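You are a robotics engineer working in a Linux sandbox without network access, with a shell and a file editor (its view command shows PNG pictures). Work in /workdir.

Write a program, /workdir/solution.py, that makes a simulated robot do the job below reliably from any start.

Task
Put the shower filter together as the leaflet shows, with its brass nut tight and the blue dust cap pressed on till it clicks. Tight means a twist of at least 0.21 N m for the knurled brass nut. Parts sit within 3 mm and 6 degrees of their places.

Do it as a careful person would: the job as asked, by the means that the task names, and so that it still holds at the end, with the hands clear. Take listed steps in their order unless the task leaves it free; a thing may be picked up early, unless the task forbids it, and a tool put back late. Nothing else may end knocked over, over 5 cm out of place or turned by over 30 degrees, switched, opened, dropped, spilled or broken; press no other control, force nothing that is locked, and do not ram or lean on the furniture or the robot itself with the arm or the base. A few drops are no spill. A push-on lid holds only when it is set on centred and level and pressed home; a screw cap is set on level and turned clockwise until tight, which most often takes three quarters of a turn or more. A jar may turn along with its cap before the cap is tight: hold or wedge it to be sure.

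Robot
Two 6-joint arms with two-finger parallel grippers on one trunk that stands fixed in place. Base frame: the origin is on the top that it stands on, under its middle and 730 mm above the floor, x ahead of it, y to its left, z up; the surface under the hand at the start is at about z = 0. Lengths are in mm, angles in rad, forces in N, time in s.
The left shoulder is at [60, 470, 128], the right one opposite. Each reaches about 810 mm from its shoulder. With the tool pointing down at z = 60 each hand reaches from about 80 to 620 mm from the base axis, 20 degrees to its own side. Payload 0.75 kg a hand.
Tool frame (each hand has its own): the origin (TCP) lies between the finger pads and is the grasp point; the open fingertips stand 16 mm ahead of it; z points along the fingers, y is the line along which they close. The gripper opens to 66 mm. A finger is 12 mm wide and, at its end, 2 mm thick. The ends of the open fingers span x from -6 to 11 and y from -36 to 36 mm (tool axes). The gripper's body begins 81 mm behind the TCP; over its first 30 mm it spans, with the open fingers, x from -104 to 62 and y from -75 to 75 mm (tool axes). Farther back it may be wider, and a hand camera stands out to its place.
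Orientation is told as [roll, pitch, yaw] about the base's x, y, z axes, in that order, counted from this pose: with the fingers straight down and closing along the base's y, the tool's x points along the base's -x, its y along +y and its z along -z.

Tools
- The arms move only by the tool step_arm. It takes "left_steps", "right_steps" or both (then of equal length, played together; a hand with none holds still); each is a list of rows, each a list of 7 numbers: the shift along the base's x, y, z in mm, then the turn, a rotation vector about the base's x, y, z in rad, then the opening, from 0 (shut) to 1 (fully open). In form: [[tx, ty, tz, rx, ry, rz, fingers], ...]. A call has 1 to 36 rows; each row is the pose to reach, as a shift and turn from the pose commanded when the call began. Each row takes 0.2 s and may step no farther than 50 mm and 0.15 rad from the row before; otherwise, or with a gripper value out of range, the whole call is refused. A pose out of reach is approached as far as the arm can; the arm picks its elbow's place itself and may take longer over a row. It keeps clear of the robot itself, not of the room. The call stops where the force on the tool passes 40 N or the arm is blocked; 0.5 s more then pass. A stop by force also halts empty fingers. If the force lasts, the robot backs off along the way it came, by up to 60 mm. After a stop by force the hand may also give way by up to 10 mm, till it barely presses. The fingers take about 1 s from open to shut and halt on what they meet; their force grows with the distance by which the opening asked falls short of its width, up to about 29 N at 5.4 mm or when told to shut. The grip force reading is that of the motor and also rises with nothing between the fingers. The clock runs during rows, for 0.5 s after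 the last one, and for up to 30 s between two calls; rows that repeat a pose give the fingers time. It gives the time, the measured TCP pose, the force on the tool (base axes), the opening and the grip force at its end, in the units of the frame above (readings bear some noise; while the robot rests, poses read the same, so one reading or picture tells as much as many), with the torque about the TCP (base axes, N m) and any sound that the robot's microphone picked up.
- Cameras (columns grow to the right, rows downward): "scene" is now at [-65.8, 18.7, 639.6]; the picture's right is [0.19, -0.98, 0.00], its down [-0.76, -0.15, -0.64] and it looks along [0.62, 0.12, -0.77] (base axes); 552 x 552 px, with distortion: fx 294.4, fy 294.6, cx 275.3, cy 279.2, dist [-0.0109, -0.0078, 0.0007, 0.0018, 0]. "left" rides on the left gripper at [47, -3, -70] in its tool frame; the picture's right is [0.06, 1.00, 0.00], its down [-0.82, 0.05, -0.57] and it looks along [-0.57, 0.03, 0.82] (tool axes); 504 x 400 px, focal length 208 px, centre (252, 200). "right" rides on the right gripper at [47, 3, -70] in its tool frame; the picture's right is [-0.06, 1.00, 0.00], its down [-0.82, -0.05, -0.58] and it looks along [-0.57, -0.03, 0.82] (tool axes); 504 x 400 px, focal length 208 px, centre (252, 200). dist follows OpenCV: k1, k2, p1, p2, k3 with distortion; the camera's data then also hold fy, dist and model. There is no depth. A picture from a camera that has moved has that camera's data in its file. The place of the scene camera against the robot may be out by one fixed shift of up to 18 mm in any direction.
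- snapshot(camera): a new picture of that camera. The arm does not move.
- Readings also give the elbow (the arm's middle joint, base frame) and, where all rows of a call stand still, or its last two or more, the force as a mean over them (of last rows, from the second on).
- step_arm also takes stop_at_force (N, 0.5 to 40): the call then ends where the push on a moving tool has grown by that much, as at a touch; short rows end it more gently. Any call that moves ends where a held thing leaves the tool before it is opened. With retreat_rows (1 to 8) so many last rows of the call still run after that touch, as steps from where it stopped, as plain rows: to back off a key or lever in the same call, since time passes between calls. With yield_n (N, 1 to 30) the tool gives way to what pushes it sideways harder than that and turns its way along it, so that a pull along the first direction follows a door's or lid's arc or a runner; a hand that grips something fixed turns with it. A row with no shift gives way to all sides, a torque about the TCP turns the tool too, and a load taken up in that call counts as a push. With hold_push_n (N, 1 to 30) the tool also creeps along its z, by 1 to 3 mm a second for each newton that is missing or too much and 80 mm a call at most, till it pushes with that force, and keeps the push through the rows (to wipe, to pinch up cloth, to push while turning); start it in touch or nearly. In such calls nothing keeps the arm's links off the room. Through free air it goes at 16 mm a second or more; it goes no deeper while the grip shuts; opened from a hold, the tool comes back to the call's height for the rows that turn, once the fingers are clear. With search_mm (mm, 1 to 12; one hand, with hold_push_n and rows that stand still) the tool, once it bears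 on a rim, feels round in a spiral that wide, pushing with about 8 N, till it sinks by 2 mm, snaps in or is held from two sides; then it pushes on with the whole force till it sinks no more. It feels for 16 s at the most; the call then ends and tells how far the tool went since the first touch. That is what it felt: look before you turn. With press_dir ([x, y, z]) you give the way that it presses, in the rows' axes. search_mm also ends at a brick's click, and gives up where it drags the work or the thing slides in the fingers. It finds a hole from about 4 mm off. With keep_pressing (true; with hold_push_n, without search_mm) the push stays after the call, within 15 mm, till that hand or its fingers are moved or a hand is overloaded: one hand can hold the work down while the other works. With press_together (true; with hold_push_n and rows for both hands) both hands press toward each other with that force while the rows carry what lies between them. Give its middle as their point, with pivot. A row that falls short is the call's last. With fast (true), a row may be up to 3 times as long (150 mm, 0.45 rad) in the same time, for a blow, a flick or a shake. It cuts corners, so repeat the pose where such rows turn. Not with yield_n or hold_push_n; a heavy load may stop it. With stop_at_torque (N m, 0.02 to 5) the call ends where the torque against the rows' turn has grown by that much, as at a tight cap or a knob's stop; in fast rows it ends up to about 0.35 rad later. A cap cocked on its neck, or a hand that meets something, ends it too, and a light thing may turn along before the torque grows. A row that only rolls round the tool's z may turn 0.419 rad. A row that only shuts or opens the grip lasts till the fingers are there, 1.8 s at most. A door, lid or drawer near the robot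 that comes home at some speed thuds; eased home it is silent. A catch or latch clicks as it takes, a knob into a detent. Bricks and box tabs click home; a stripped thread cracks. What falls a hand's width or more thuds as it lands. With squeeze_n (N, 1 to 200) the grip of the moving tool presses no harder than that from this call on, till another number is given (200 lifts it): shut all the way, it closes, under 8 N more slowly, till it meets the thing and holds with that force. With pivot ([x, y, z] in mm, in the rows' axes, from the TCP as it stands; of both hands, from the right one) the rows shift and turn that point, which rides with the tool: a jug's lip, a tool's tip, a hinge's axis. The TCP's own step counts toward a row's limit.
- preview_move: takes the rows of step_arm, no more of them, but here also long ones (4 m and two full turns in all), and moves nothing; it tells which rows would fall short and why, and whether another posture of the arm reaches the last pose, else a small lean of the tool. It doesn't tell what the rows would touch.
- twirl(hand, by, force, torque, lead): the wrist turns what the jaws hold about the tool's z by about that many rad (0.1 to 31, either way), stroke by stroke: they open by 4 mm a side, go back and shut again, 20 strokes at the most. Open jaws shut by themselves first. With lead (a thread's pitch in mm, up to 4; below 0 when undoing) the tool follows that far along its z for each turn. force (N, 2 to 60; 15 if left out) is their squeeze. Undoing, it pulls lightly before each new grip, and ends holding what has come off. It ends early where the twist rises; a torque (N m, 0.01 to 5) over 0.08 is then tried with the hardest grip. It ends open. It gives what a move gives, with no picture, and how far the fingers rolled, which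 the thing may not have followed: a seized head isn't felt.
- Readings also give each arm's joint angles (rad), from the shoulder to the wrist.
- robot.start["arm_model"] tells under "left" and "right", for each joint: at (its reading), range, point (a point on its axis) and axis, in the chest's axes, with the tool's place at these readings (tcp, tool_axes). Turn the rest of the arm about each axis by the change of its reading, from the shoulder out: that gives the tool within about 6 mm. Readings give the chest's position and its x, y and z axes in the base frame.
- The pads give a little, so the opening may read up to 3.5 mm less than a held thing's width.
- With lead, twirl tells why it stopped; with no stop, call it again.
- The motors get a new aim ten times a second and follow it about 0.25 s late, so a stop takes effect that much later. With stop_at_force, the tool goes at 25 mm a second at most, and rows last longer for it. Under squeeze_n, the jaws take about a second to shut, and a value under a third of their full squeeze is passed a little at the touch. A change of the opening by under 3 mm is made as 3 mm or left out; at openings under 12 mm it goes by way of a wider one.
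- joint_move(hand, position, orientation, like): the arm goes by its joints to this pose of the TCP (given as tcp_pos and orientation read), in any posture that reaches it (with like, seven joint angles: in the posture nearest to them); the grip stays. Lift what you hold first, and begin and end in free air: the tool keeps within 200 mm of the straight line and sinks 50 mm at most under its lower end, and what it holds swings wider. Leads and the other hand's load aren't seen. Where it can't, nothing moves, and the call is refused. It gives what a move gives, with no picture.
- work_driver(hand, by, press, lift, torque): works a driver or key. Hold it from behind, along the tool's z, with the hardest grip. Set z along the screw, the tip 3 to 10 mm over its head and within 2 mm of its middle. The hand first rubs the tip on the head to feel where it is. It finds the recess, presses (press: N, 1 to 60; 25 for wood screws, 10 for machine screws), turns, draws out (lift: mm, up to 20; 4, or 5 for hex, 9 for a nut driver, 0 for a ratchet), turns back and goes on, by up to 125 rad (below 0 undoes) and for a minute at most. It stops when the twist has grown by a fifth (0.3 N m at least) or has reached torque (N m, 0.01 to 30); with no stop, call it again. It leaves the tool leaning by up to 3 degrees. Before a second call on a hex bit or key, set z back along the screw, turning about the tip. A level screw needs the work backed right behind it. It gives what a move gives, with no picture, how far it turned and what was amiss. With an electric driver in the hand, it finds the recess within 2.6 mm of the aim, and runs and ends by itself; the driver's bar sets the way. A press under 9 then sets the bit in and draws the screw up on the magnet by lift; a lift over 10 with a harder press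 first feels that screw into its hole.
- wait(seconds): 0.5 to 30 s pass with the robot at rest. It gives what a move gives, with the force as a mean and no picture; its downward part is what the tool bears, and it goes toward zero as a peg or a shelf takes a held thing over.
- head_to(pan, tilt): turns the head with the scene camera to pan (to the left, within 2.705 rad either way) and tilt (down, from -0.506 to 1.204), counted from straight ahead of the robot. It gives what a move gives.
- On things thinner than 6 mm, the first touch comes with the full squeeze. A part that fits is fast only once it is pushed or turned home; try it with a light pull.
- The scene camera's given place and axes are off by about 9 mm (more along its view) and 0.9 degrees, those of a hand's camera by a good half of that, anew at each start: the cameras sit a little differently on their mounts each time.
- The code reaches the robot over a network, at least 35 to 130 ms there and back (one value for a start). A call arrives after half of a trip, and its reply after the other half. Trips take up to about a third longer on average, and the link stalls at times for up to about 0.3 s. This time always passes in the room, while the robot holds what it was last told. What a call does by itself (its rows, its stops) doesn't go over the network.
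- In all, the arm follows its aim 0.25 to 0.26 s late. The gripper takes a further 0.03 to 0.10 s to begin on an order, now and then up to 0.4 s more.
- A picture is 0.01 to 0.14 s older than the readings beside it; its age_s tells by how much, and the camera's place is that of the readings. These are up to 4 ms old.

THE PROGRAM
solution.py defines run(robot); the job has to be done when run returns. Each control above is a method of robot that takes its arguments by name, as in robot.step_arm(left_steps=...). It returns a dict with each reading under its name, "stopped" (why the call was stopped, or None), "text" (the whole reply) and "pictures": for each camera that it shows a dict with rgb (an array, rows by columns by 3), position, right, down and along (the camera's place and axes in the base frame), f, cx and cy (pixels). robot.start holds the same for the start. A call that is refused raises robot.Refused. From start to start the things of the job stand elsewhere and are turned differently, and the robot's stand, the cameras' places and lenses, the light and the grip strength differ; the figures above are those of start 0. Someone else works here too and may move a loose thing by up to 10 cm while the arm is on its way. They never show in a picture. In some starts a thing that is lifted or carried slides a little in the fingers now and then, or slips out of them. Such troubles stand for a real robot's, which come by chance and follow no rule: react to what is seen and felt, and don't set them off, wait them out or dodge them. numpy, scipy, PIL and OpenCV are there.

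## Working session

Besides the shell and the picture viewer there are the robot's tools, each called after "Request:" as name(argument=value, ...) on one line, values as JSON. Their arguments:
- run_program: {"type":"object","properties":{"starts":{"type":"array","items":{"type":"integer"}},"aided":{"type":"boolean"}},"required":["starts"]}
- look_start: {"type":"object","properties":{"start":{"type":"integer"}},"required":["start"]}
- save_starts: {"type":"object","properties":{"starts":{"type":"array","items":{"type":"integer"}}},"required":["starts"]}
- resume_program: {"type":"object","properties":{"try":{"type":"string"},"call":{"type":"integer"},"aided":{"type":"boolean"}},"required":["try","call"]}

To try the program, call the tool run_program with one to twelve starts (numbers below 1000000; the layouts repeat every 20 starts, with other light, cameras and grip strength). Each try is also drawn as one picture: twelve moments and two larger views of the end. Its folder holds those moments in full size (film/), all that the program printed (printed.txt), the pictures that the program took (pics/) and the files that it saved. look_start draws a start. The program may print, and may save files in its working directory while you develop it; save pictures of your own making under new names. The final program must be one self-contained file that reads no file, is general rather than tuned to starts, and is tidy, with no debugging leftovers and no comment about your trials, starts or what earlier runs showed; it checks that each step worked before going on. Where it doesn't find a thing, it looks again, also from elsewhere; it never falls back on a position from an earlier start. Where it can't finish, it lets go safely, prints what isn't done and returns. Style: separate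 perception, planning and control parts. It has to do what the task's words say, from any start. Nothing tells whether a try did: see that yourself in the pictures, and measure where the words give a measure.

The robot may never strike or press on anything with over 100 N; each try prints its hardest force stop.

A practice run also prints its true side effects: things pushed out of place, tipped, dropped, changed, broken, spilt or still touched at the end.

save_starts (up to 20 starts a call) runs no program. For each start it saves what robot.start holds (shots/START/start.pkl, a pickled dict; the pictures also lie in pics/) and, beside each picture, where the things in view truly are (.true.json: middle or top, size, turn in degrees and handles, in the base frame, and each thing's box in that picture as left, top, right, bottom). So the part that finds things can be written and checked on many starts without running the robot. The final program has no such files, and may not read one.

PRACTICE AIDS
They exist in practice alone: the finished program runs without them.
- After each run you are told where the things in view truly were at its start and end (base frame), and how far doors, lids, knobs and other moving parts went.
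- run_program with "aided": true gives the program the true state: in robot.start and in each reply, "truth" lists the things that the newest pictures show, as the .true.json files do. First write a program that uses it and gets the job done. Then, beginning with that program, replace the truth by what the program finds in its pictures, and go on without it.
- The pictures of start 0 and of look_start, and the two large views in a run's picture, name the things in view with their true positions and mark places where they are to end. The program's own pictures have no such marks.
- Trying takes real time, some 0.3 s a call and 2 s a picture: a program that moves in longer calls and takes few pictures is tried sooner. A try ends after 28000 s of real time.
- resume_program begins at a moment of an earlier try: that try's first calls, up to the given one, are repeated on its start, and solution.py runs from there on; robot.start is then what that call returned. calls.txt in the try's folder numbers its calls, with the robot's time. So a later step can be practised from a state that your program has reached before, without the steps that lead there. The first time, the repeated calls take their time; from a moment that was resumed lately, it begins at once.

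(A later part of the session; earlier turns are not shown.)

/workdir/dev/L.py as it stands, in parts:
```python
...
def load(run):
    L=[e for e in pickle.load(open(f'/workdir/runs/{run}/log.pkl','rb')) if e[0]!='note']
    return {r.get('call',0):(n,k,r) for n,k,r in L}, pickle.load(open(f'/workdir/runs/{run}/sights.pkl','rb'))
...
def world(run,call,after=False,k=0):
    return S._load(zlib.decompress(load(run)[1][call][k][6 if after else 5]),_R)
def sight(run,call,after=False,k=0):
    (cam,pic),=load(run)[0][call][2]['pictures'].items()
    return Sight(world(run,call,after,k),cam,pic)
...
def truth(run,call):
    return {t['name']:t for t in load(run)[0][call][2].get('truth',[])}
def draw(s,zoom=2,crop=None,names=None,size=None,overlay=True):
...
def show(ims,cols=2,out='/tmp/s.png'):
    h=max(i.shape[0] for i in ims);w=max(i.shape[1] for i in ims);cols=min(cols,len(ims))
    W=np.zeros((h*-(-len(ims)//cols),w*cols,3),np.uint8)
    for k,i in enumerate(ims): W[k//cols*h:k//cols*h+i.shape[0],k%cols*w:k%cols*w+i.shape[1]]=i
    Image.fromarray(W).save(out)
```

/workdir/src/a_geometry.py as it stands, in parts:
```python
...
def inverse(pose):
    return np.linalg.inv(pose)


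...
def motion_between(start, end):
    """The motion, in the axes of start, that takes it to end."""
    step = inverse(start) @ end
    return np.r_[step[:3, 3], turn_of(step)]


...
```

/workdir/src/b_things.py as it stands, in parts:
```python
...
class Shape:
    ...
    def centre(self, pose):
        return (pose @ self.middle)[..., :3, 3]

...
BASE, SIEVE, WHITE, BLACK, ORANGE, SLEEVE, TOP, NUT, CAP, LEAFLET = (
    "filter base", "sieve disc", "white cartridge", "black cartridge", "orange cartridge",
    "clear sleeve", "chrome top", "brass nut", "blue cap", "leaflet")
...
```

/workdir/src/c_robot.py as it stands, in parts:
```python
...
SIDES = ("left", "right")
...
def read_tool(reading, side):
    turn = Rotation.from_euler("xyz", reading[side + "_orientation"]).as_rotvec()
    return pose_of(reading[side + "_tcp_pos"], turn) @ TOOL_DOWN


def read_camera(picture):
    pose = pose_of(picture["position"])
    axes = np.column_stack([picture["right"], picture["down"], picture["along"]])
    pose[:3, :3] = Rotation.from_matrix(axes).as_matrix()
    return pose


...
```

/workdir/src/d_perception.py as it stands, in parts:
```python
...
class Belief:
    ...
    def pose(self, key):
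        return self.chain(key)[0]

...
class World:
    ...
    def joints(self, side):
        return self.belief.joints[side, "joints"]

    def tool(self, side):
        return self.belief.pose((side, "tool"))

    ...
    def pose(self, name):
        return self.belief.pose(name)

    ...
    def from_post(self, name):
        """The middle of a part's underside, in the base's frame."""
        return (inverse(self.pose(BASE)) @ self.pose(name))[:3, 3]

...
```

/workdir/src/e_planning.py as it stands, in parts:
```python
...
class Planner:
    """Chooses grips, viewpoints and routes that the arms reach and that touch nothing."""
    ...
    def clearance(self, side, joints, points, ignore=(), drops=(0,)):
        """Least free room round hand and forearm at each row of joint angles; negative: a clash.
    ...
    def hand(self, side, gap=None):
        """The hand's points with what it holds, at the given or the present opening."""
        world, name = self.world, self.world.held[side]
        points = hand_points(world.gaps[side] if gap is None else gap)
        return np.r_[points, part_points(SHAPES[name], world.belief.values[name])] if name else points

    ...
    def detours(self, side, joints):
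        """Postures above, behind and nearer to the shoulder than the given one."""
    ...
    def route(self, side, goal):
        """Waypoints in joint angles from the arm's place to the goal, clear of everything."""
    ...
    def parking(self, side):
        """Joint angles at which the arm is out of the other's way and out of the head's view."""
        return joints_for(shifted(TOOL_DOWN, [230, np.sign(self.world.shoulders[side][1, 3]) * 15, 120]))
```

Request:
run_program(starts=[0,1,3], aided=true)

```text
start 0: the program ran to its end; ended at 1036 s after 463 calls; force stops 0; side effects: none; picture: runs/021_start0/film.png
truly, at the start (base frame, mm): filter base middle [277.0, 132.0, 83.0], turned -42.0 degrees; sieve disc middle [346.0, 417.0, 13.0], turned -20.0 degrees; white felt cartridge middle [252.0, 271.0, 12.0], turned 4.0 degrees; black carbon cartridge middle [304.0, 503.0, 20.0], turned 168.0 degrees; orange mineral cartridge middle [372.0, 339.0, 20.0], turned 165.0 degrees; clear filter sleeve middle [438.0, -222.0, 51.0], turned 45.0 degrees; chrome filter top middle [391.0, -18.0, 18.0], turned -18.0 degrees; knurled brass nut middle [259.0, -46.0, 14.0], turned -64.0 degrees; blue dust cap middle [318.0, -247.0, 8.0], turned -60.0 degrees; housing board middle [338.0, -113.0, 4.0], turned -81.0 degrees; cartridge board middle [324.0, 420.0, 4.0], turned -103.0 degrees; shower filter leaflet middle [586.0, 103.0, 133.0], turned -97.0 degrees
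truly, at the end (base frame, mm): filter base middle [278.0, 132.0, 83.0], turned -42.0 degrees; sieve disc middle [276.0, 134.0, 44.0], turned -73.0 degrees; white felt cartridge middle [276.0, 135.0, 61.0], turned 2.0 degrees; black carbon cartridge middle [275.0, 135.0, 85.0], turned 101.0 degrees; orange mineral cartridge middle [276.0, 134.0, 109.0], turned 136.0 degrees; clear filter sleeve middle [275.0, 134.0, 81.0], turned -167.0 degrees; chrome filter top middle [275.0, 134.0, 133.0], turned -19.0 degrees; knurled brass nut middle [275.0, 134.0, 158.0], turned -57.0 degrees; blue dust cap middle [318.0, -247.0, 8.0], turned -60.0 degrees; cartridge board middle [324.0, 420.0, 4.0], turned -103.0 degrees; housing board middle [338.0, -113.0, 4.0], turned -81.0 degrees
[317] ! the filter base doesn't show where it should be
[337] ! the filter base doesn't show where it should be
[358] ! the filter base doesn't show where it should be
[378] ! the filter base doesn't show where it should be
[398] ! the filter base doesn't show where it should be
[418] ! the filter base doesn't show where it should be
[438] ! the filter base doesn't show where it should be
[458] ! the filter base doesn't show where it should be
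Gave up: the filter base doesn't show where it should be. Not done: tighten the nut; put the blue cap on; press the cap home.
calls 463 robot time 1036.4 cpu 101

start 1: the program ran to its end; ended at 359 s after 153 calls; force stops 0; side effects: none; picture: runs/021_start1/film.png
truly, at the start (base frame, mm): filter base middle [335.0, 15.0, 83.0], turned -131.0 degrees; sieve disc middle [343.0, 330.0, 13.0], turned -118.0 degrees; white felt cartridge middle [271.0, 177.0, 12.0], turned 13.0 degrees; black carbon cartridge middle [253.0, 369.0, 20.0], turned 173.0 degrees; orange mineral cartridge middle [398.0, 214.0, 20.0], turned 94.0 degrees; clear filter sleeve middle [333.0, -162.0, 55.0], turned 140.0 degrees; chrome filter top middle [430.0, -118.0, 14.0], turned 159.0 degrees; knurled brass nut middle [454.0, -213.0, 6.0], turned 124.0 degrees; blue dust cap middle [217.0, -249.0, 8.0], turned -94.0 degrees; housing board middle [335.0, -230.0, 4.0], turned -90.0 degrees; cartridge board middle [323.0, 298.0, 4.0], turned -96.0 degrees; shower filter leaflet middle [592.0, 74.0, 133.0], turned -90.0 degrees
truly, at the end (base frame, mm): filter base middle [334.0, 15.0, 83.0], turned -131.0 degrees; sieve disc middle [336.0, 17.0, 44.0], turned -156.0 degrees; white felt cartridge middle [255.0, 106.0, 12.0], turned 64.0 degrees; black carbon cartridge middle [253.0, 368.0, 20.0], turned 172.0 degrees; orange mineral cartridge middle [399.0, 213.0, 20.0], turned 94.0 degrees; clear filter sleeve middle [333.0, -162.0, 55.0], turned 140.0 degrees; chrome filter top middle [430.0, -118.0, 14.0], turned 159.0 degrees; knurled brass nut middle [454.0, -213.0, 6.0], turned 124.0 degrees; blue dust cap middle [217.0, -249.0, 8.0], turned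 -94.0 degrees; cartridge board middle [324.0, 298.0, 4.0], turned -96.0 degrees; housing board middle [335.0, -230.0, 4.0], turned -90.0 degrees
[81] ! the white cartridge doesn't show where it should be
[87] ! the white cartridge doesn't show where it should be
[112] ! the white cartridge doesn't show where it should be
[118] ! the white cartridge doesn't show where it should be
[124] ! the white cartridge doesn't show where it should be
[130] ! the white cartridge doesn't show where it should be
[136] ! the white cartridge doesn't show where it should be
[142] ! the white cartridge doesn't show where it should be
Gave up: the white cartridge doesn't show where it should be. Not done: put the white cartridge on; put the black cartridge on; put the orange cartridge on; put the clear sleeve on; put the chrome top on; put the brass nut on; tighten the nut; put the blue cap on; press the cap home.
calls 153 robot time 358.7 cpu 47

start 3: the program ran to its end; ended at 510 s after 271 calls; force stops 0; side effects: none; picture: runs/021_start3/film.png
truly, at the start (base frame, mm): filter base middle [145.0, 7.0, 83.0], turned 121.0 degrees; sieve disc middle [216.0, 204.0, 13.0], turned 106.0 degrees; white felt cartridge middle [141.0, 208.0, 20.0], turned -32.0 degrees; black carbon cartridge middle [151.0, 330.0, 20.0], turned 68.0 degrees; orange mineral cartridge middle [338.0, 260.0, 18.0], turned -97.0 degrees; clear filter sleeve middle [343.0, -380.0, 51.0], turned 19.0 degrees; chrome filter top middle [310.0, -165.0, 14.0], turned 32.0 degrees; knurled brass nut middle [112.0, -181.0, 6.0], turned 19.0 degrees; blue dust cap middle [183.0, -410.0, 8.0], turned 24.0 degrees; shower filter leaflet middle [491.0, -9.0, 133.0], turned -97.0 degrees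; housing board middle [235.0, -280.0, 4.0], turned -90.0 degrees; cartridge board middle [235.0, 240.0, 4.0], turned -90.0 degrees
truly, at the end (base frame, mm): filter base middle [145.0, 7.0, 83.0], turned 121.0 degrees; sieve disc middle [146.0, 3.0, 44.0], turned 95.0 degrees; white felt cartridge middle [146.0, 3.0, 61.0], turned -40.0 degrees; black carbon cartridge middle [147.0, 4.0, 85.0], turned 46.0 degrees; orange mineral cartridge middle [147.0, 4.0, 109.0], turned -171.0 degrees; clear filter sleeve middle [343.0, -380.0, 51.0], turned 19.0 degrees; chrome filter top middle [310.0, -165.0, 14.0], turned 32.0 degrees; knurled brass nut middle [112.0, -181.0, 6.0], turned 19.0 degrees; blue dust cap middle [183.0, -410.0, 8.0], turned 24.0 degrees; shower filter leaflet middle [491.0, -9.0, 133.0], turned -97.0 degrees; housing board middle [235.0, -280.0, 4.0], turned -90.0 degrees; cartridge board middle [235.0, 240.0, 4.0], turned -90.0 degrees
[264] ! the left arm has no clear way
[265] ! the left arm has no clear way
[266] ! the left arm has no clear way
[267] ! the left arm has no clear way
[268] ! the left arm has no clear way
[269] ! the left arm has no clear way
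[270] ! the left arm has no clear way
[271] ! the left arm has no clear way
Gave up: the left arm has no clear way. Not done: put the clear sleeve on; put the chrome top on; put the brass nut on; tighten the nut; put the blue cap on; press the cap home.
[271] ! the left arm has no clear way
[271] ! the left arm has no clear way
[271] ! the left arm has no clear way
[271] ! the left arm has no clear way
[271] ! the left arm has no clear way
[271] ! the left arm has no clear way
[271] ! the left arm has no clear way
[271] ! the left arm has no clear way
The hands are not clear: the left arm has no clear way.
calls 271 robot time 509.7 cpu 87
```

```bash
cd /workdir; grep -v '> \(align\|study\|release\|check\|fetch\|thread\)' runs/021_start0/trace.txt | sed -n 10,66p | cut -c1-130; echo; tail -n 75 runs/021_start3/trace.txt | grep -v '> \(align\|study\|release\|check\|fetch\|thread\)'| head -24 | cut -c1-130; cd dev; python3 -c "
from L import *
a=sight('021_start0',317,1);b=sight('021_start1',80,1);c=sight('021_start1',81,1)
for r,k in (('021_start0',317),('021_start1',80),('021_start1',81)): print(load(r)[1][k][0][:5])
show([draw(a,1.5),draw(b,1.5),draw(c,1.5),draw(c,4,(c.world.centre(WHITE),75))])"
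```

```text
[22] > mount sieve disc
[32]    fetch left 42.8 lean 0 grip [ 3.1 -0.  17.7]
[46]    align ['right', 'left'] [ 0.  -0.2 -0.5  0.3  0.5 -0. ]
[49]    release_height 36 entered [ -0.2  -1.  155.8]
[54]    check_seat sieve disc [-0.2  0.3 -1.8]
[54] > mount white cartridge
[65]    fetch left 41.7 lean 1 grip [ 2.8  0.  20.7]
[88]    align ['right', 'left'] [-0.3 -0.3  0.6  0.7  0.6 -0.2]
[91]    release_height 24 entered [ -0.1  -0.7 155.1]
[95]    check_seat white cartridge [-0.3  0.5  0. ]
[95] > mount black cartridge
[107]    fetch left 42.2 lean 0 grip [ 2.7 -0.1 21.5]
[122]    align ['right', 'left'] [ 0.1 -0.2  0.9  0.2  0.1  0.3]
[125]    release_height 0 entered [ -0.5  -0.6 153.7]
[130]    check_seat black cartridge [ 0.2 -0.1  0.5]
[130] > mount orange cartridge
[142]    fetch left 41.7 lean 1 grip [ 2.8 -0.  19.4]
[160]    align ['right', 'left'] [ 0.4  0.  -0.1  0.  -0.1 -0. ]
[163]    release_height 0 entered [  0.    0.1 156.1]
[167]    check_seat orange cartridge [ 0.4 -0.5  0.6]
[167] > mount clear sleeve
[181]    fetch right 55.3 lean 45 grip [-5.2 -0.4 89.1]
[203]    align ['left', 'right'] [ 0.  -1.4  0.7  1.5 -0.   4.1]
[238]    align ['left', 'right'] [-0.5 -0.9  0.4  0.5 -2.1  2. ]
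[241]    release_height 0 entered [-0.3  0.7 35.6]
[244]    check_seat clear sleeve [ 0.3 -0.3 -1.1]
[244] > mount chrome top
[258]    fetch left 57.0 lean 12 grip [-0.5  0.  21.4]
[269]    align ['right', 'left'] [-0.1  0.1  0.  -0.8 -0.1 -0.6]
[272]    release_height 0 entered [  0.5   1.2 155.9]
[276]    check_seat chrome top [-0.1  0.  -0.4]
[276] > mount brass nut
[288]    fetch left 28.1 lean 1 grip [ 2.2  0.1 21.2]
[298]    align ['right', 'left'] [-0.  -0.1  1.1 -0.3  0.1 -0.2]
[301]    release_height 0 entered [ -0.   -0.  155.3]
[305]    check_seat brass nut [ 0.1 -0.1  0.2]
[305] > tighten
[305] > hold_base right
[314]    press 15 [-0.6, -4.6, 15.8] 
[316] > grip_nut left
[317] TROUBLE the filter base doesn't show where it should be
[319] > tighten
[324]    study True
[324] > hold_base right
[334]    press 15 [-0.6, -3.9, 16.1] 
[336] > grip_nut left
[337] TROUBLE the filter base doesn't show where it should be
[339] > tighten
[344]    study True
[344] > hold_base right
[355]    press 15 [-1.4, -4.8, 16.9] 
[357] > grip_nut left
[358] TROUBLE the filter base doesn't show where it should be
[360] > tighten
[365]    study True
[365] > hold_base right
[375]    press 15 [-0.8, 0.7, 17.0] 

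[20]    study True
[22]    study True
[22] > mount sieve disc
[33]    fetch left 42.5 lean 0 grip [ 2.7 -0.1 18.5]
[72]    align ['right', 'left'] [ 0.8 -0.3  1.4 -0.6  0.6 -0.4]
[75]    release_height 36 entered [ -0.1  -1.4 157.8]
[81]    check_seat sieve disc [ 0.2 -0.  -1.1]
[81] > mount white cartridge
[92]    fetch left 41.7 lean 1 grip [ 3.1  0.1 20.6]
[131]    align ['right', 'left'] [ 0.2  0.2  1.2 -0.2  1.3 -0.4]
[134]    release_height 24 entered [ -0.3  -0.7 156.8]
[139]    check_seat white cartridge [-0.  -0.1 -0.8]
[139] > mount black cartridge
[153]    fetch left 41.7 lean 1 grip [ 2.7 -0.1 20.4]
[196]    align ['right', 'left'] [-0.1  0.6  2.4 -1.   0.4  0.3]
[199]    release_height 0 entered [  0.2  -0.5 152.4]
[203]    check_seat black cartridge [ 0.  -0.2 -1. ]
[203] > mount orange cartridge
[213]    fetch left 41.7 lean 1 grip [ 2.8 -0.  20.1]
[254]    align ['right', 'left'] [-0.6  0.5 -0.2 -0.5  1.3  0.1]
[257]    release_height 0 entered [  0.1  -1.  151.6]
[263]    check_seat orange cartridge [ 0.1 -0.1 -0.6]
[263] > mount clear sleeve
[264] TROUBLE the left arm has no clear way
('left', 'review', (None, None), {}, {'chrome top', 'brass nut'})
('right', 'review', (None, None), {}, {'leaflet', 'chrome top', 'filter base', 'sieve disc'})
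('left', 'review', (None, None), {}, {'chrome top', 'clear sleeve'})
```

View /tmp/s.png

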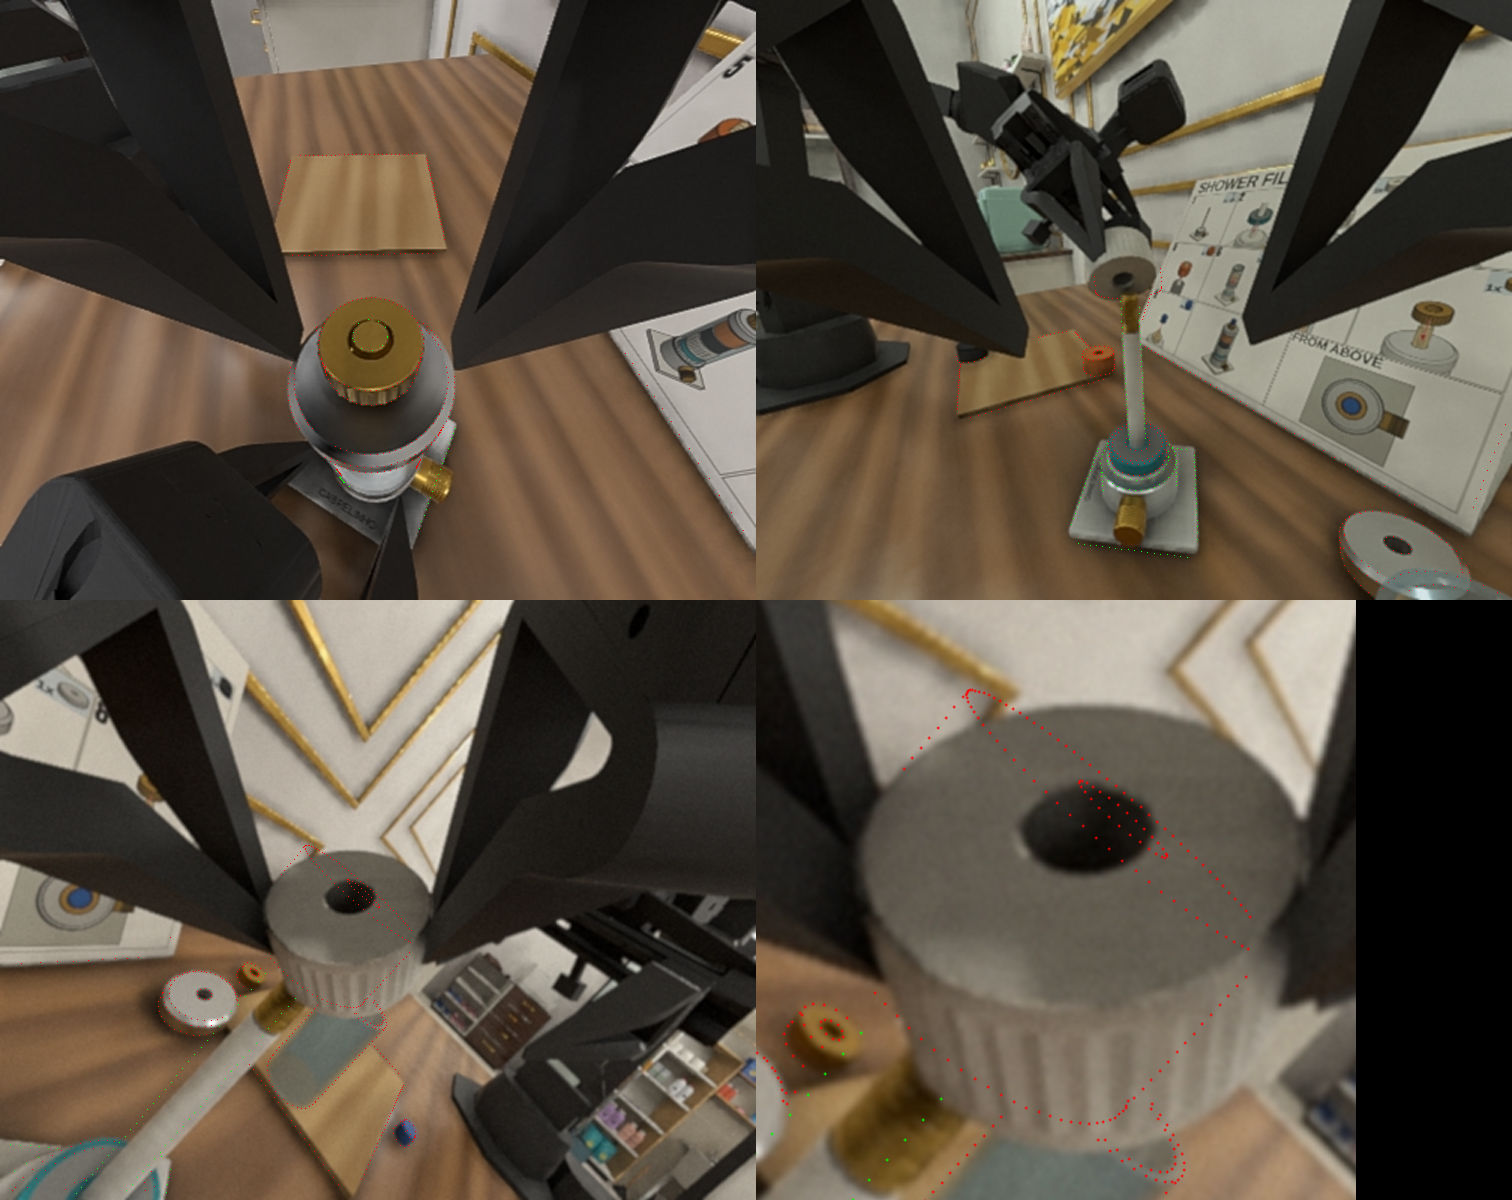

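```bash
cd /workdir; grep -v '> \(align\|study\|release\|check\|fetch\|thread\)' runs/021_start1/trace.txt | sed -n 10,24p; cd dev; python3 -c "
from L import *
r='021_start1'
ks=[k for k in load(r)[1] if 55<k<82]
for k in ks:
    a=world(r,k);b=world(r,k,1)
    print(k,load(r)[1][k][0][:5],motion_between(a.pose(WHITE),b.pose(WHITE))*[1,1,1,57,57,57],b.centre(WHITE),truth(r,k).get('white felt cartridge',{}).get('centre'))
ss=[sight(r,k,1) for k in ks[-6:-2]]
show([draw(s,3,(s.world.centre(WHITE),90)) for s in ss],4)"
```

```text
[37]    fetch left 42.8 lean 13 grip [ 0.7 -0.3 18. ]
[51]    align ['right', 'left'] [ 0.3  0.5  0.3 -0.6 -0.4 -0.9]
[54]    release_height 33 entered [ -0.6  -0.  155.9]
[60]    check_seat sieve disc [0.4 0.  1.2]
[60] > mount white cartridge
[71]    fetch left 42.1 lean 12 grip [ 0.3  0.2 21. ]
[81] TROUBLE the white cartridge doesn't show where it should be
[82] > mount white cartridge
[87] TROUBLE the white cartridge doesn't show where it should be
[88] > mount white cartridge
[112] TROUBLE the white cartridge doesn't show where it should be
[113] > mount white cartridge
[118] TROUBLE the white cartridge doesn't show where it should be
[119] > mount white cartridge
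[124] TROUBLE the white cartridge doesn't show where it should be
60 ('right', 'find_on_post', ('sieve disc',), {}, True) [-0.14 -0.35 -0.05 -0.04 -0.   -0.  ] [273.3  174.89  11.73] [271.0, 177.0, 12.0]
64 ('left', 'review', ('white cartridge', None), {}, {'leaflet', 'filter base', 'white cartridge', 'sieve disc'}) [ 0.27 -0.41  0.29 -0.27 -0.53 -0.  ] [273.46 174.53  12.01] [271.0, 177.0, 12.0]
66 ('left', 'review', (None, {'white cartridge': [7, 7, 0.3, 0.003, 0.003, 0.15]}), {}, {'leaflet', 'filter base', 'white cartridge', 'sieve disc'}) [ 0.01 -0.03 -0.09  0.02 -0.01 -0.  ] [273.47 174.5   11.92] [271.0, 177.0, 12.0]
71 ('left', 'review', (None, None), {}, {'leaflet', 'white cartridge', 'sieve disc', 'orange cartridge', 'filter base'}) [ 0.45  0.86  0.34  0.64 -0.18  0.03] [274.37 173.55  57.59] [272.0, 176.0, 57.0]
74 ('right', 'review', (None, None), {}, {'leaflet', 'white cartridge', 'sieve disc', 'filter base', 'chrome top'}) [-1.98 11.47  1.69 39.76 29.58  0.02] [344.12  13.71 198.06] [337.0, 17.0, 201.0]
75 ('left', 'review', (None, None), {}, {'leaflet', 'board', 'sieve disc', 'filter base'}) [-0.1   0.05  0.49  0.01  0.02  0.02] [344.07  13.5  198.58] [337.0, 17.0, 201.0]
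80 ('right', 'review', (None, None), {}, {'leaflet', 'filter base', 'chrome top', 'sieve disc'}) [ 0.12 -0.    0.01 -0.    0.01 -0.  ] [338.47  14.53 181.23] [332.0, 19.0, 185.0]
81 ('left', 'review', (None, None), {}, {'chrome top', 'clear sleeve'}) [-0.14 -1.12  0.78 -0.08 -0.2  -0.34] [337.57  14.25 182.28] [332.0, 19.0, 185.0]
```

View /tmp/s.png

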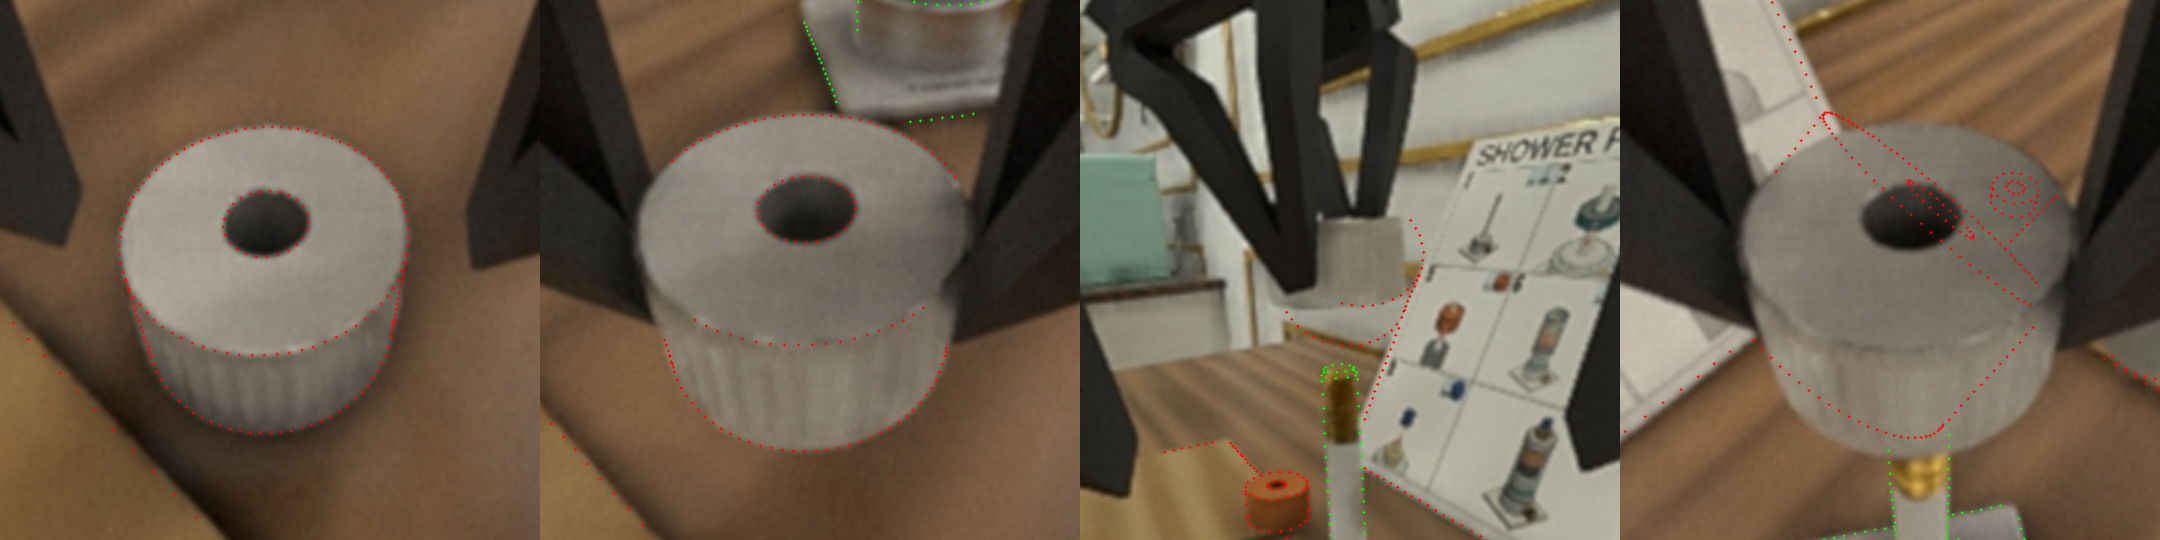

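```bash
cd /workdir/dev; python3 -c "
from L import *
r='021_start3'
C,Sg=load(r)
w=world(r,max(k for k in Sg if k<100),1)
np.set_printoptions(precision=3)
for k in range(92,131):
    n,kw,rep=C[k]
    if n=='snapshot':
        a=world(r,k);b=world(r,k,1);print(k,'look',kw['camera'],np.round(a.from_post(WHITE),1),np.round(b.from_post(WHITE),1))
    else:
        s='left' if 'left_steps' in kw else 'right'
        print(k,s,len(kw[s+'_steps']),rep[s+'_tcp_pos'],np.delete(rep[s+'_joint angles'],2))
w=world(r,263,1);print(w.joints('left'),w.joints('right'),w.tool('left')[:3,3],w.tool('right')[:3,3])
"
```

```text
92 look left [ 79.6 185.1  53.4] [ 80.6 184.8  53. ]
93 left 22 [146.1, 0.8, 200.3] [ 1.386  0.421  1.075  0.01   1.642 -0.005]
94 right 35 [76.6, -120.1, 164.4] [ 1.841 -0.326  2.372 -1.019  0.696  1.569]
95 look right [  0.5  -1.3 182.5] [ -1.6  -1.8 186. ]
96 look left [ -2.7  -2.3 186.3] [ -1.6  -2.4 182.3]
97 left 6 [145.9, 3.1, 184.8] [ 1.382  0.417  1.134  0.016  1.597 -0.007]
98 left 4 [145.6, 2.3, 185.8] [ 1.382  0.415  1.131  0.019  1.595 -0.007]
99 left 4 [146.0, 2.5, 187.6] [ 1.382  0.414  1.129  0.016  1.597 -0.007]
100 look right [ -0.1  -0.3 168.4] [ -0.1  -0.3 168.3]
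101 look left [ -1.   -0.9 168.8] [ -1.   -0.8 168.8]
102 left 4 [146.0, 3.4, 189.0] [ 1.382  0.412  1.126  0.016  1.606 -0.012]
103 left 4 [146.2, 2.5, 189.2] [ 1.382  0.412  1.126  0.016  1.6   -0.003]
104 left 4 [145.8, 3.3, 189.6] [ 1.382  0.412  1.126  0.017  1.606 -0.003]
105 left 4 [145.6, 3.0, 190.2] [ 1.382  0.412  1.122  0.017  1.604 -0.012]
106 left 4 [145.4, 2.9, 190.2] [ 1.382  0.412  1.122  0.019  1.604 -0.019]
107 left 4 [145.8, 3.0, 190.4] [ 1.382  0.412  1.121  0.017  1.606 -0.009]
108 left 4 [145.7, 2.5, 188.1] [ 1.382  0.419  1.121  0.017  1.609 -0.017]
109 look right [ -0.4   0.  168.8] [ -0.4  -0.  168.8]
110 look left [ -1.1  -0.7 168.8] [ -1.3  -0.5 168.8]
111 left 4 [146.1, 3.3, 190.0] [ 1.382  0.417  1.115  0.016  1.616 -0.01 ]
112 left 4 [146.0, 2.6, 189.6] [ 1.382  0.422  1.11   0.019  1.62  -0.012]
113 left 4 [146.0, 2.4, 190.0] [ 1.382  0.421  1.108  0.019  1.618 -0.017]
114 left 4 [145.9, 2.6, 190.1] [ 1.382  0.421  1.108  0.019  1.62  -0.012]
115 left 4 [145.5, 2.1, 190.2] [ 1.382  0.421  1.108  0.019  1.618 -0.012]
116 left 4 [146.3, 2.1, 189.9] [ 1.382  0.422  1.108  0.016  1.618 -0.012]
117 left 4 [146.4, 2.8, 188.7] [ 1.382  0.421  1.112  0.016  1.618 -0.019]
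118 look right [  0.2   0.  169.4] [  0.2   0.  169.3]
119 look left [ -0.5  -0.5 169.3] [ -0.4  -0.6 169.3]
120 left 4 [145.7, 3.0, 189.9] [ 1.381  0.421  1.11   0.019  1.621 -0.019]
121 left 4 [145.7, 2.4, 188.3] [ 1.381  0.426  1.107  0.019  1.623 -0.01 ]
122 left 4 [146.0, 2.7, 188.5] [ 1.381  0.426  1.107  0.017  1.625 -0.01 ]
123 look right [ -0.2   0.2 169.1] [ -0.2   0.2 169.1]
124 look left [ -1.2  -0.3 169.2] [ -1.   -0.4 169.3]
125 left 4 [146.3, 3.0, 189.2] [ 1.381  0.426  1.105  0.017  1.627 -0.012]
126 left 4 [146.5, 2.9, 189.6] [1.381 0.426 1.103 0.016 1.627 0.003]
127 left 4 [145.7, 3.2, 190.0] [ 1.381  0.426  1.101  0.019  1.632 -0.01 ]
128 left 4 [146.3, 2.7, 189.5] [ 1.381  0.429  1.1    0.017  1.63  -0.019]
129 left 4 [146.6, 2.7, 190.1] [ 1.381  0.428  1.096  0.016  1.632 -0.005]
130 left 4 [145.9, 2.1, 188.2] [ 1.381  0.433  1.096  0.019  1.634 -0.01 ]
[-1.384  0.417  1.095 -0.003  1.627 -0.101] [ 0.841  0.374  1.301  0.732  1.621 -1.733] [147.675   3.522 198.928] [251.847 -55.634 203.348]
```

View /workdir/runs/021_start3/film.png

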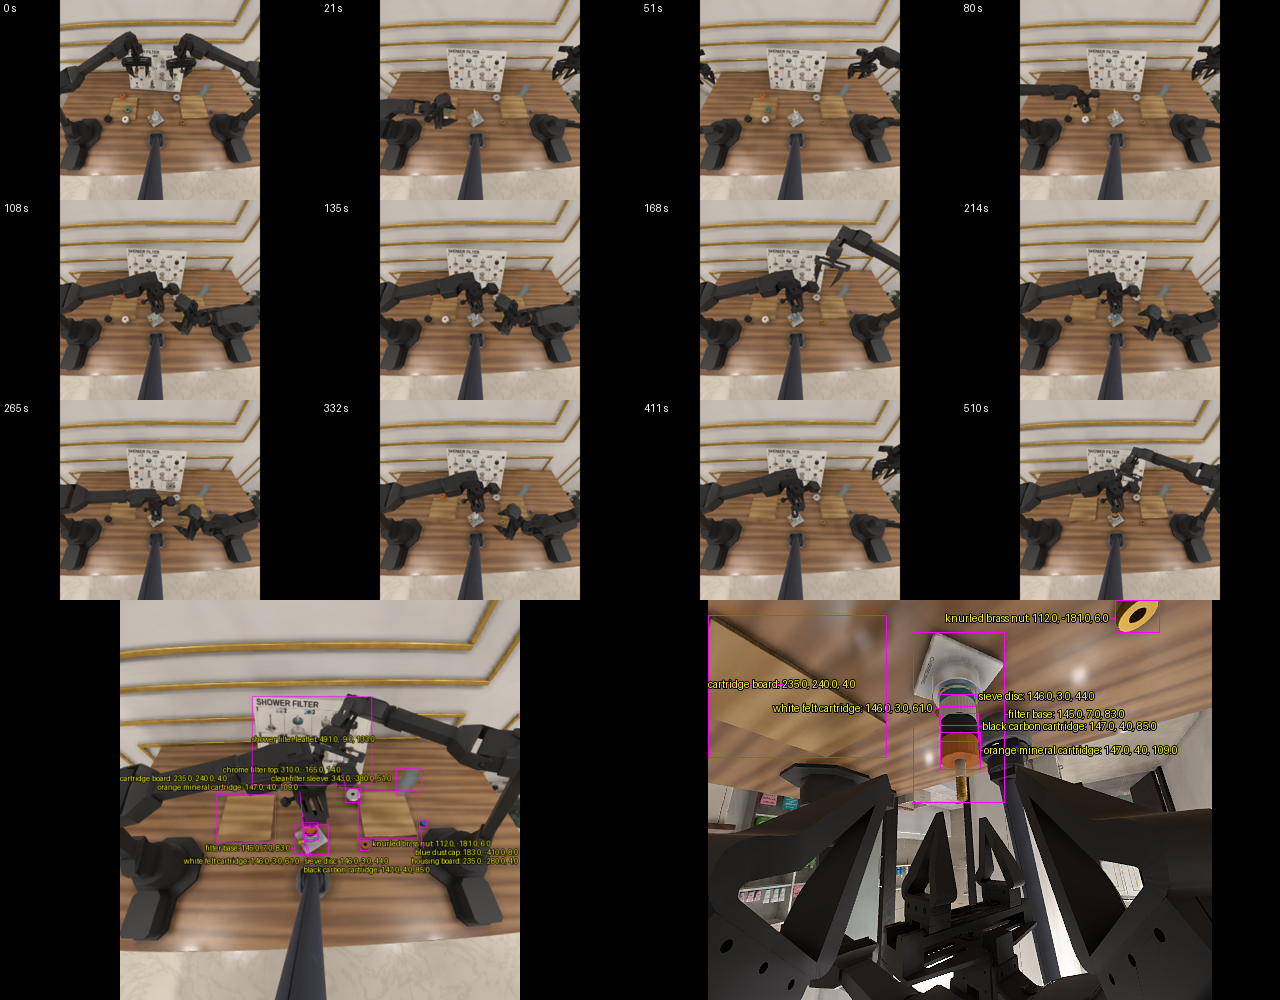

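```bash
cd /workdir/dev; python3 -c "
from L import *
for r in ('021_start3','021_start0','021_start1'):
  C,Sg=load(r)
  w=world(r,max(k for k in Sg if k<100),1)
  print(r,[np.round(w.mounts[s][:3,3],2) for s in SIDES])
  last=None;D={s:[] for s in SIDES};E={s:[] for s in SIDES}
  for k in sorted(C):
    n,kw,rep=C[k]
    if n=='snapshot' and kw['camera']!='scene':
        s=kw['camera'];t=read_camera(rep['pictures'][s])@inverse(w.mounts[s])
        D[s].append(motion_between(read_tool(last,s),t)*[1,1,1,1e3,1e3,1e3])
        nx=next((C[j] for j in range(k+1,max(C)) if C[j][0]=='step_arm'),None)
        if nx and s+'_steps' not in nx[1]: E[s].append(motion_between(read_tool(nx[2],s),t)*[1,1,1,1e3,1e3,1e3])
    elif n!='snapshot': last=rep
  for s in SIDES: print(s,'prev',np.median(D[s],0),np.std(D[s],0),'next',np.median(E[s],0),np.std(E[s],0))
  p=C[0][2];print(p['left_tcp_pos'],p['left_orientation'],{k:v for k,v in p['pictures']['left'].items() if k!='rgb'})
"
```

```text
021_start3 [array([ 48.12,  -3.1 , -69.8 ]), array([ 47.33,   2.72, -70.51])]
left prev [-0.69 -0.59  0.01  2.96  1.27  0.9 ] [0.19 0.24 0.17 0.79 0.6  0.55] next nan nan
right prev [-0.65  0.2  -0.04  0.67 -1.93  0.87] [0.23 0.12 0.19 0.89 0.85 0.65] next [-0.6   0.22  0.09  0.72 -1.7   0.94] [0.22 0.19 0.19 0.76 0.8  0.7 ]
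[343.6, 88.6, 229.6] [0.01, 0.009, -0.002] {'position': array([296.1,  84.9, 299.8]), 'right': array([-0.06,  1.  ,  0.01]), 'down': array([0.82, 0.04, 0.57]), 'along': array([ 0.57,  0.04, -0.82]), 'f': 208.5, 'cx': 252.0, 'cy': 200.0, 'age_s': 0.045}
021_start0 [array([ 46.69,  -2.85, -69.79]), array([ 47.29,   2.5 , -70.31])]
left prev [ 0.31  0.36 -0.09  0.09 -1.07 -1.02] [0.18 0.33 0.16 0.76 1.07 0.64] next [ 0.39  0.43 -0.01 -0.7  -1.27 -1.2 ] [0.2  0.15 0.16 0.8  0.48 0.41]
right prev [-0.28  0.37 -0.02 -1.11  1.77  0.3 ] [0.19 0.19 0.14 0.99 0.9  0.54] next [-0.    0.46  0.1  -1.25  2.74  0.53] [0.38 0.26 0.15 1.14 1.75 0.66]
[366.8, 316.5, 253.2] [0.005, 0.007, 0.0] {'position': array([320.6, 313.3, 323.3]), 'right': array([-0.06,  1.  ,  0.01]), 'down': array([0.82, 0.05, 0.57]), 'along': array([ 0.57,  0.04, -0.82]), 'f': 208.5, 'cx': 252.0, 'cy': 200.0, 'age_s': 0.033}
021_start1 [array([ 47.69,  -3.1 , -69.9 ]), array([ 47.32,   3.14, -70.51])]
left prev [-0.13 -0.2   0.08  1.15 -0.7  -0.08] [0.24 0.27 0.23 0.7  0.71 0.68] next [-0.03 -0.21  0.1   1.14 -0.93 -1.76] [0. 0. 0. 0. 0. 0.]
right prev [-0.62 -0.22 -0.    0.67 -2.06  0.76] [0.18 0.18 0.11 0.81 0.77 0.67] next [-0.52 -0.31  0.1   0.85 -1.12  1.1 ] [0.34 0.21 0.29 0.76 0.7  0.78]
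[328.1, 134.6, 277.5] [0.01, 0.007, 0.0] {'position': array([280.9, 130.8, 347.7]), 'right': array([-0.06,  1.  ,  0.01]), 'down': array([0.82, 0.04, 0.57]), 'along': array([ 0.57,  0.04, -0.82]), 'f': 208.5, 'cx': 252.0, 'cy': 200.0, 'age_s': 0.031}
numpy/_core/fromnumeric.py:3860: RuntimeWarning: Mean of empty slice.
  return _methods._mean(a, axis=axis, dtype=dtype,
numpy/_core/_methods.py:144: RuntimeWarning: invalid value encountered in scalar divide
  ret = ret.dtype.type(ret / rcount)
numpy/_core/_methods.py:222: RuntimeWarning: Degrees of freedom <= 0 for slice
  ret = _var(a, axis=axis, dtype=dtype, out=out, ddof=ddof,
numpy/_core/_methods.py:180: RuntimeWarning: invalid value encountered in divide
  arrmean = um.true_divide(arrmean, div, out=arrmean,
numpy/_core/_methods.py:214: RuntimeWarning: invalid value encountered in scalar divide
  ret = ret.dtype.type(ret / rcount)
```

```bash
cd /workdir/dev; python3 -c "
from L import *
r='021_start3'
w=world(r,263,1);p=Planner(w)
for s in SIDES:
  path=np.linspace(w.joints(s),p.parking(s),30)
  print(s,p.clearance(s,path,p.hand(s))[:14],p.clearance(s,path,p.hand(s),SIDES)[:14])
  try: print(p.route(s,p.parking(s)))
  except Trouble as t: print(t)
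s='left';v=p.detours(s,w.joints(s));print(p.clearance(s,v,p.hand(s)))
"
```

```text
left [ 12.38   7.77  -7.   -15.55 -16.01   9.66  30.92  38.03  53.52  74.86  98.31 224.69 227.13 229.32] [ 12.38  20.47  31.09  50.67  72.72  95.06 116.99 212.51 215.92 219.09 222.01 224.69 227.13 229.32]
the left arm has no clear way
right [34.79 43.54 52.18 61.64 71.89 82.72 82.45 75.99 70.59 66.31 66.5  70.75 73.12 77.69] [186.31 188.14 189.98 191.83  98.41  89.94  82.45  75.99  70.59  66.31  66.5   70.75  73.12  77.69]
[[-0.07 -0.42  1.92  0.    1.64 -0.07]]
[12.38 16.06 58.32 12.38 16.06 58.32 12.38 16.06 58.32 16.06 58.32 11.91 11.22]
```

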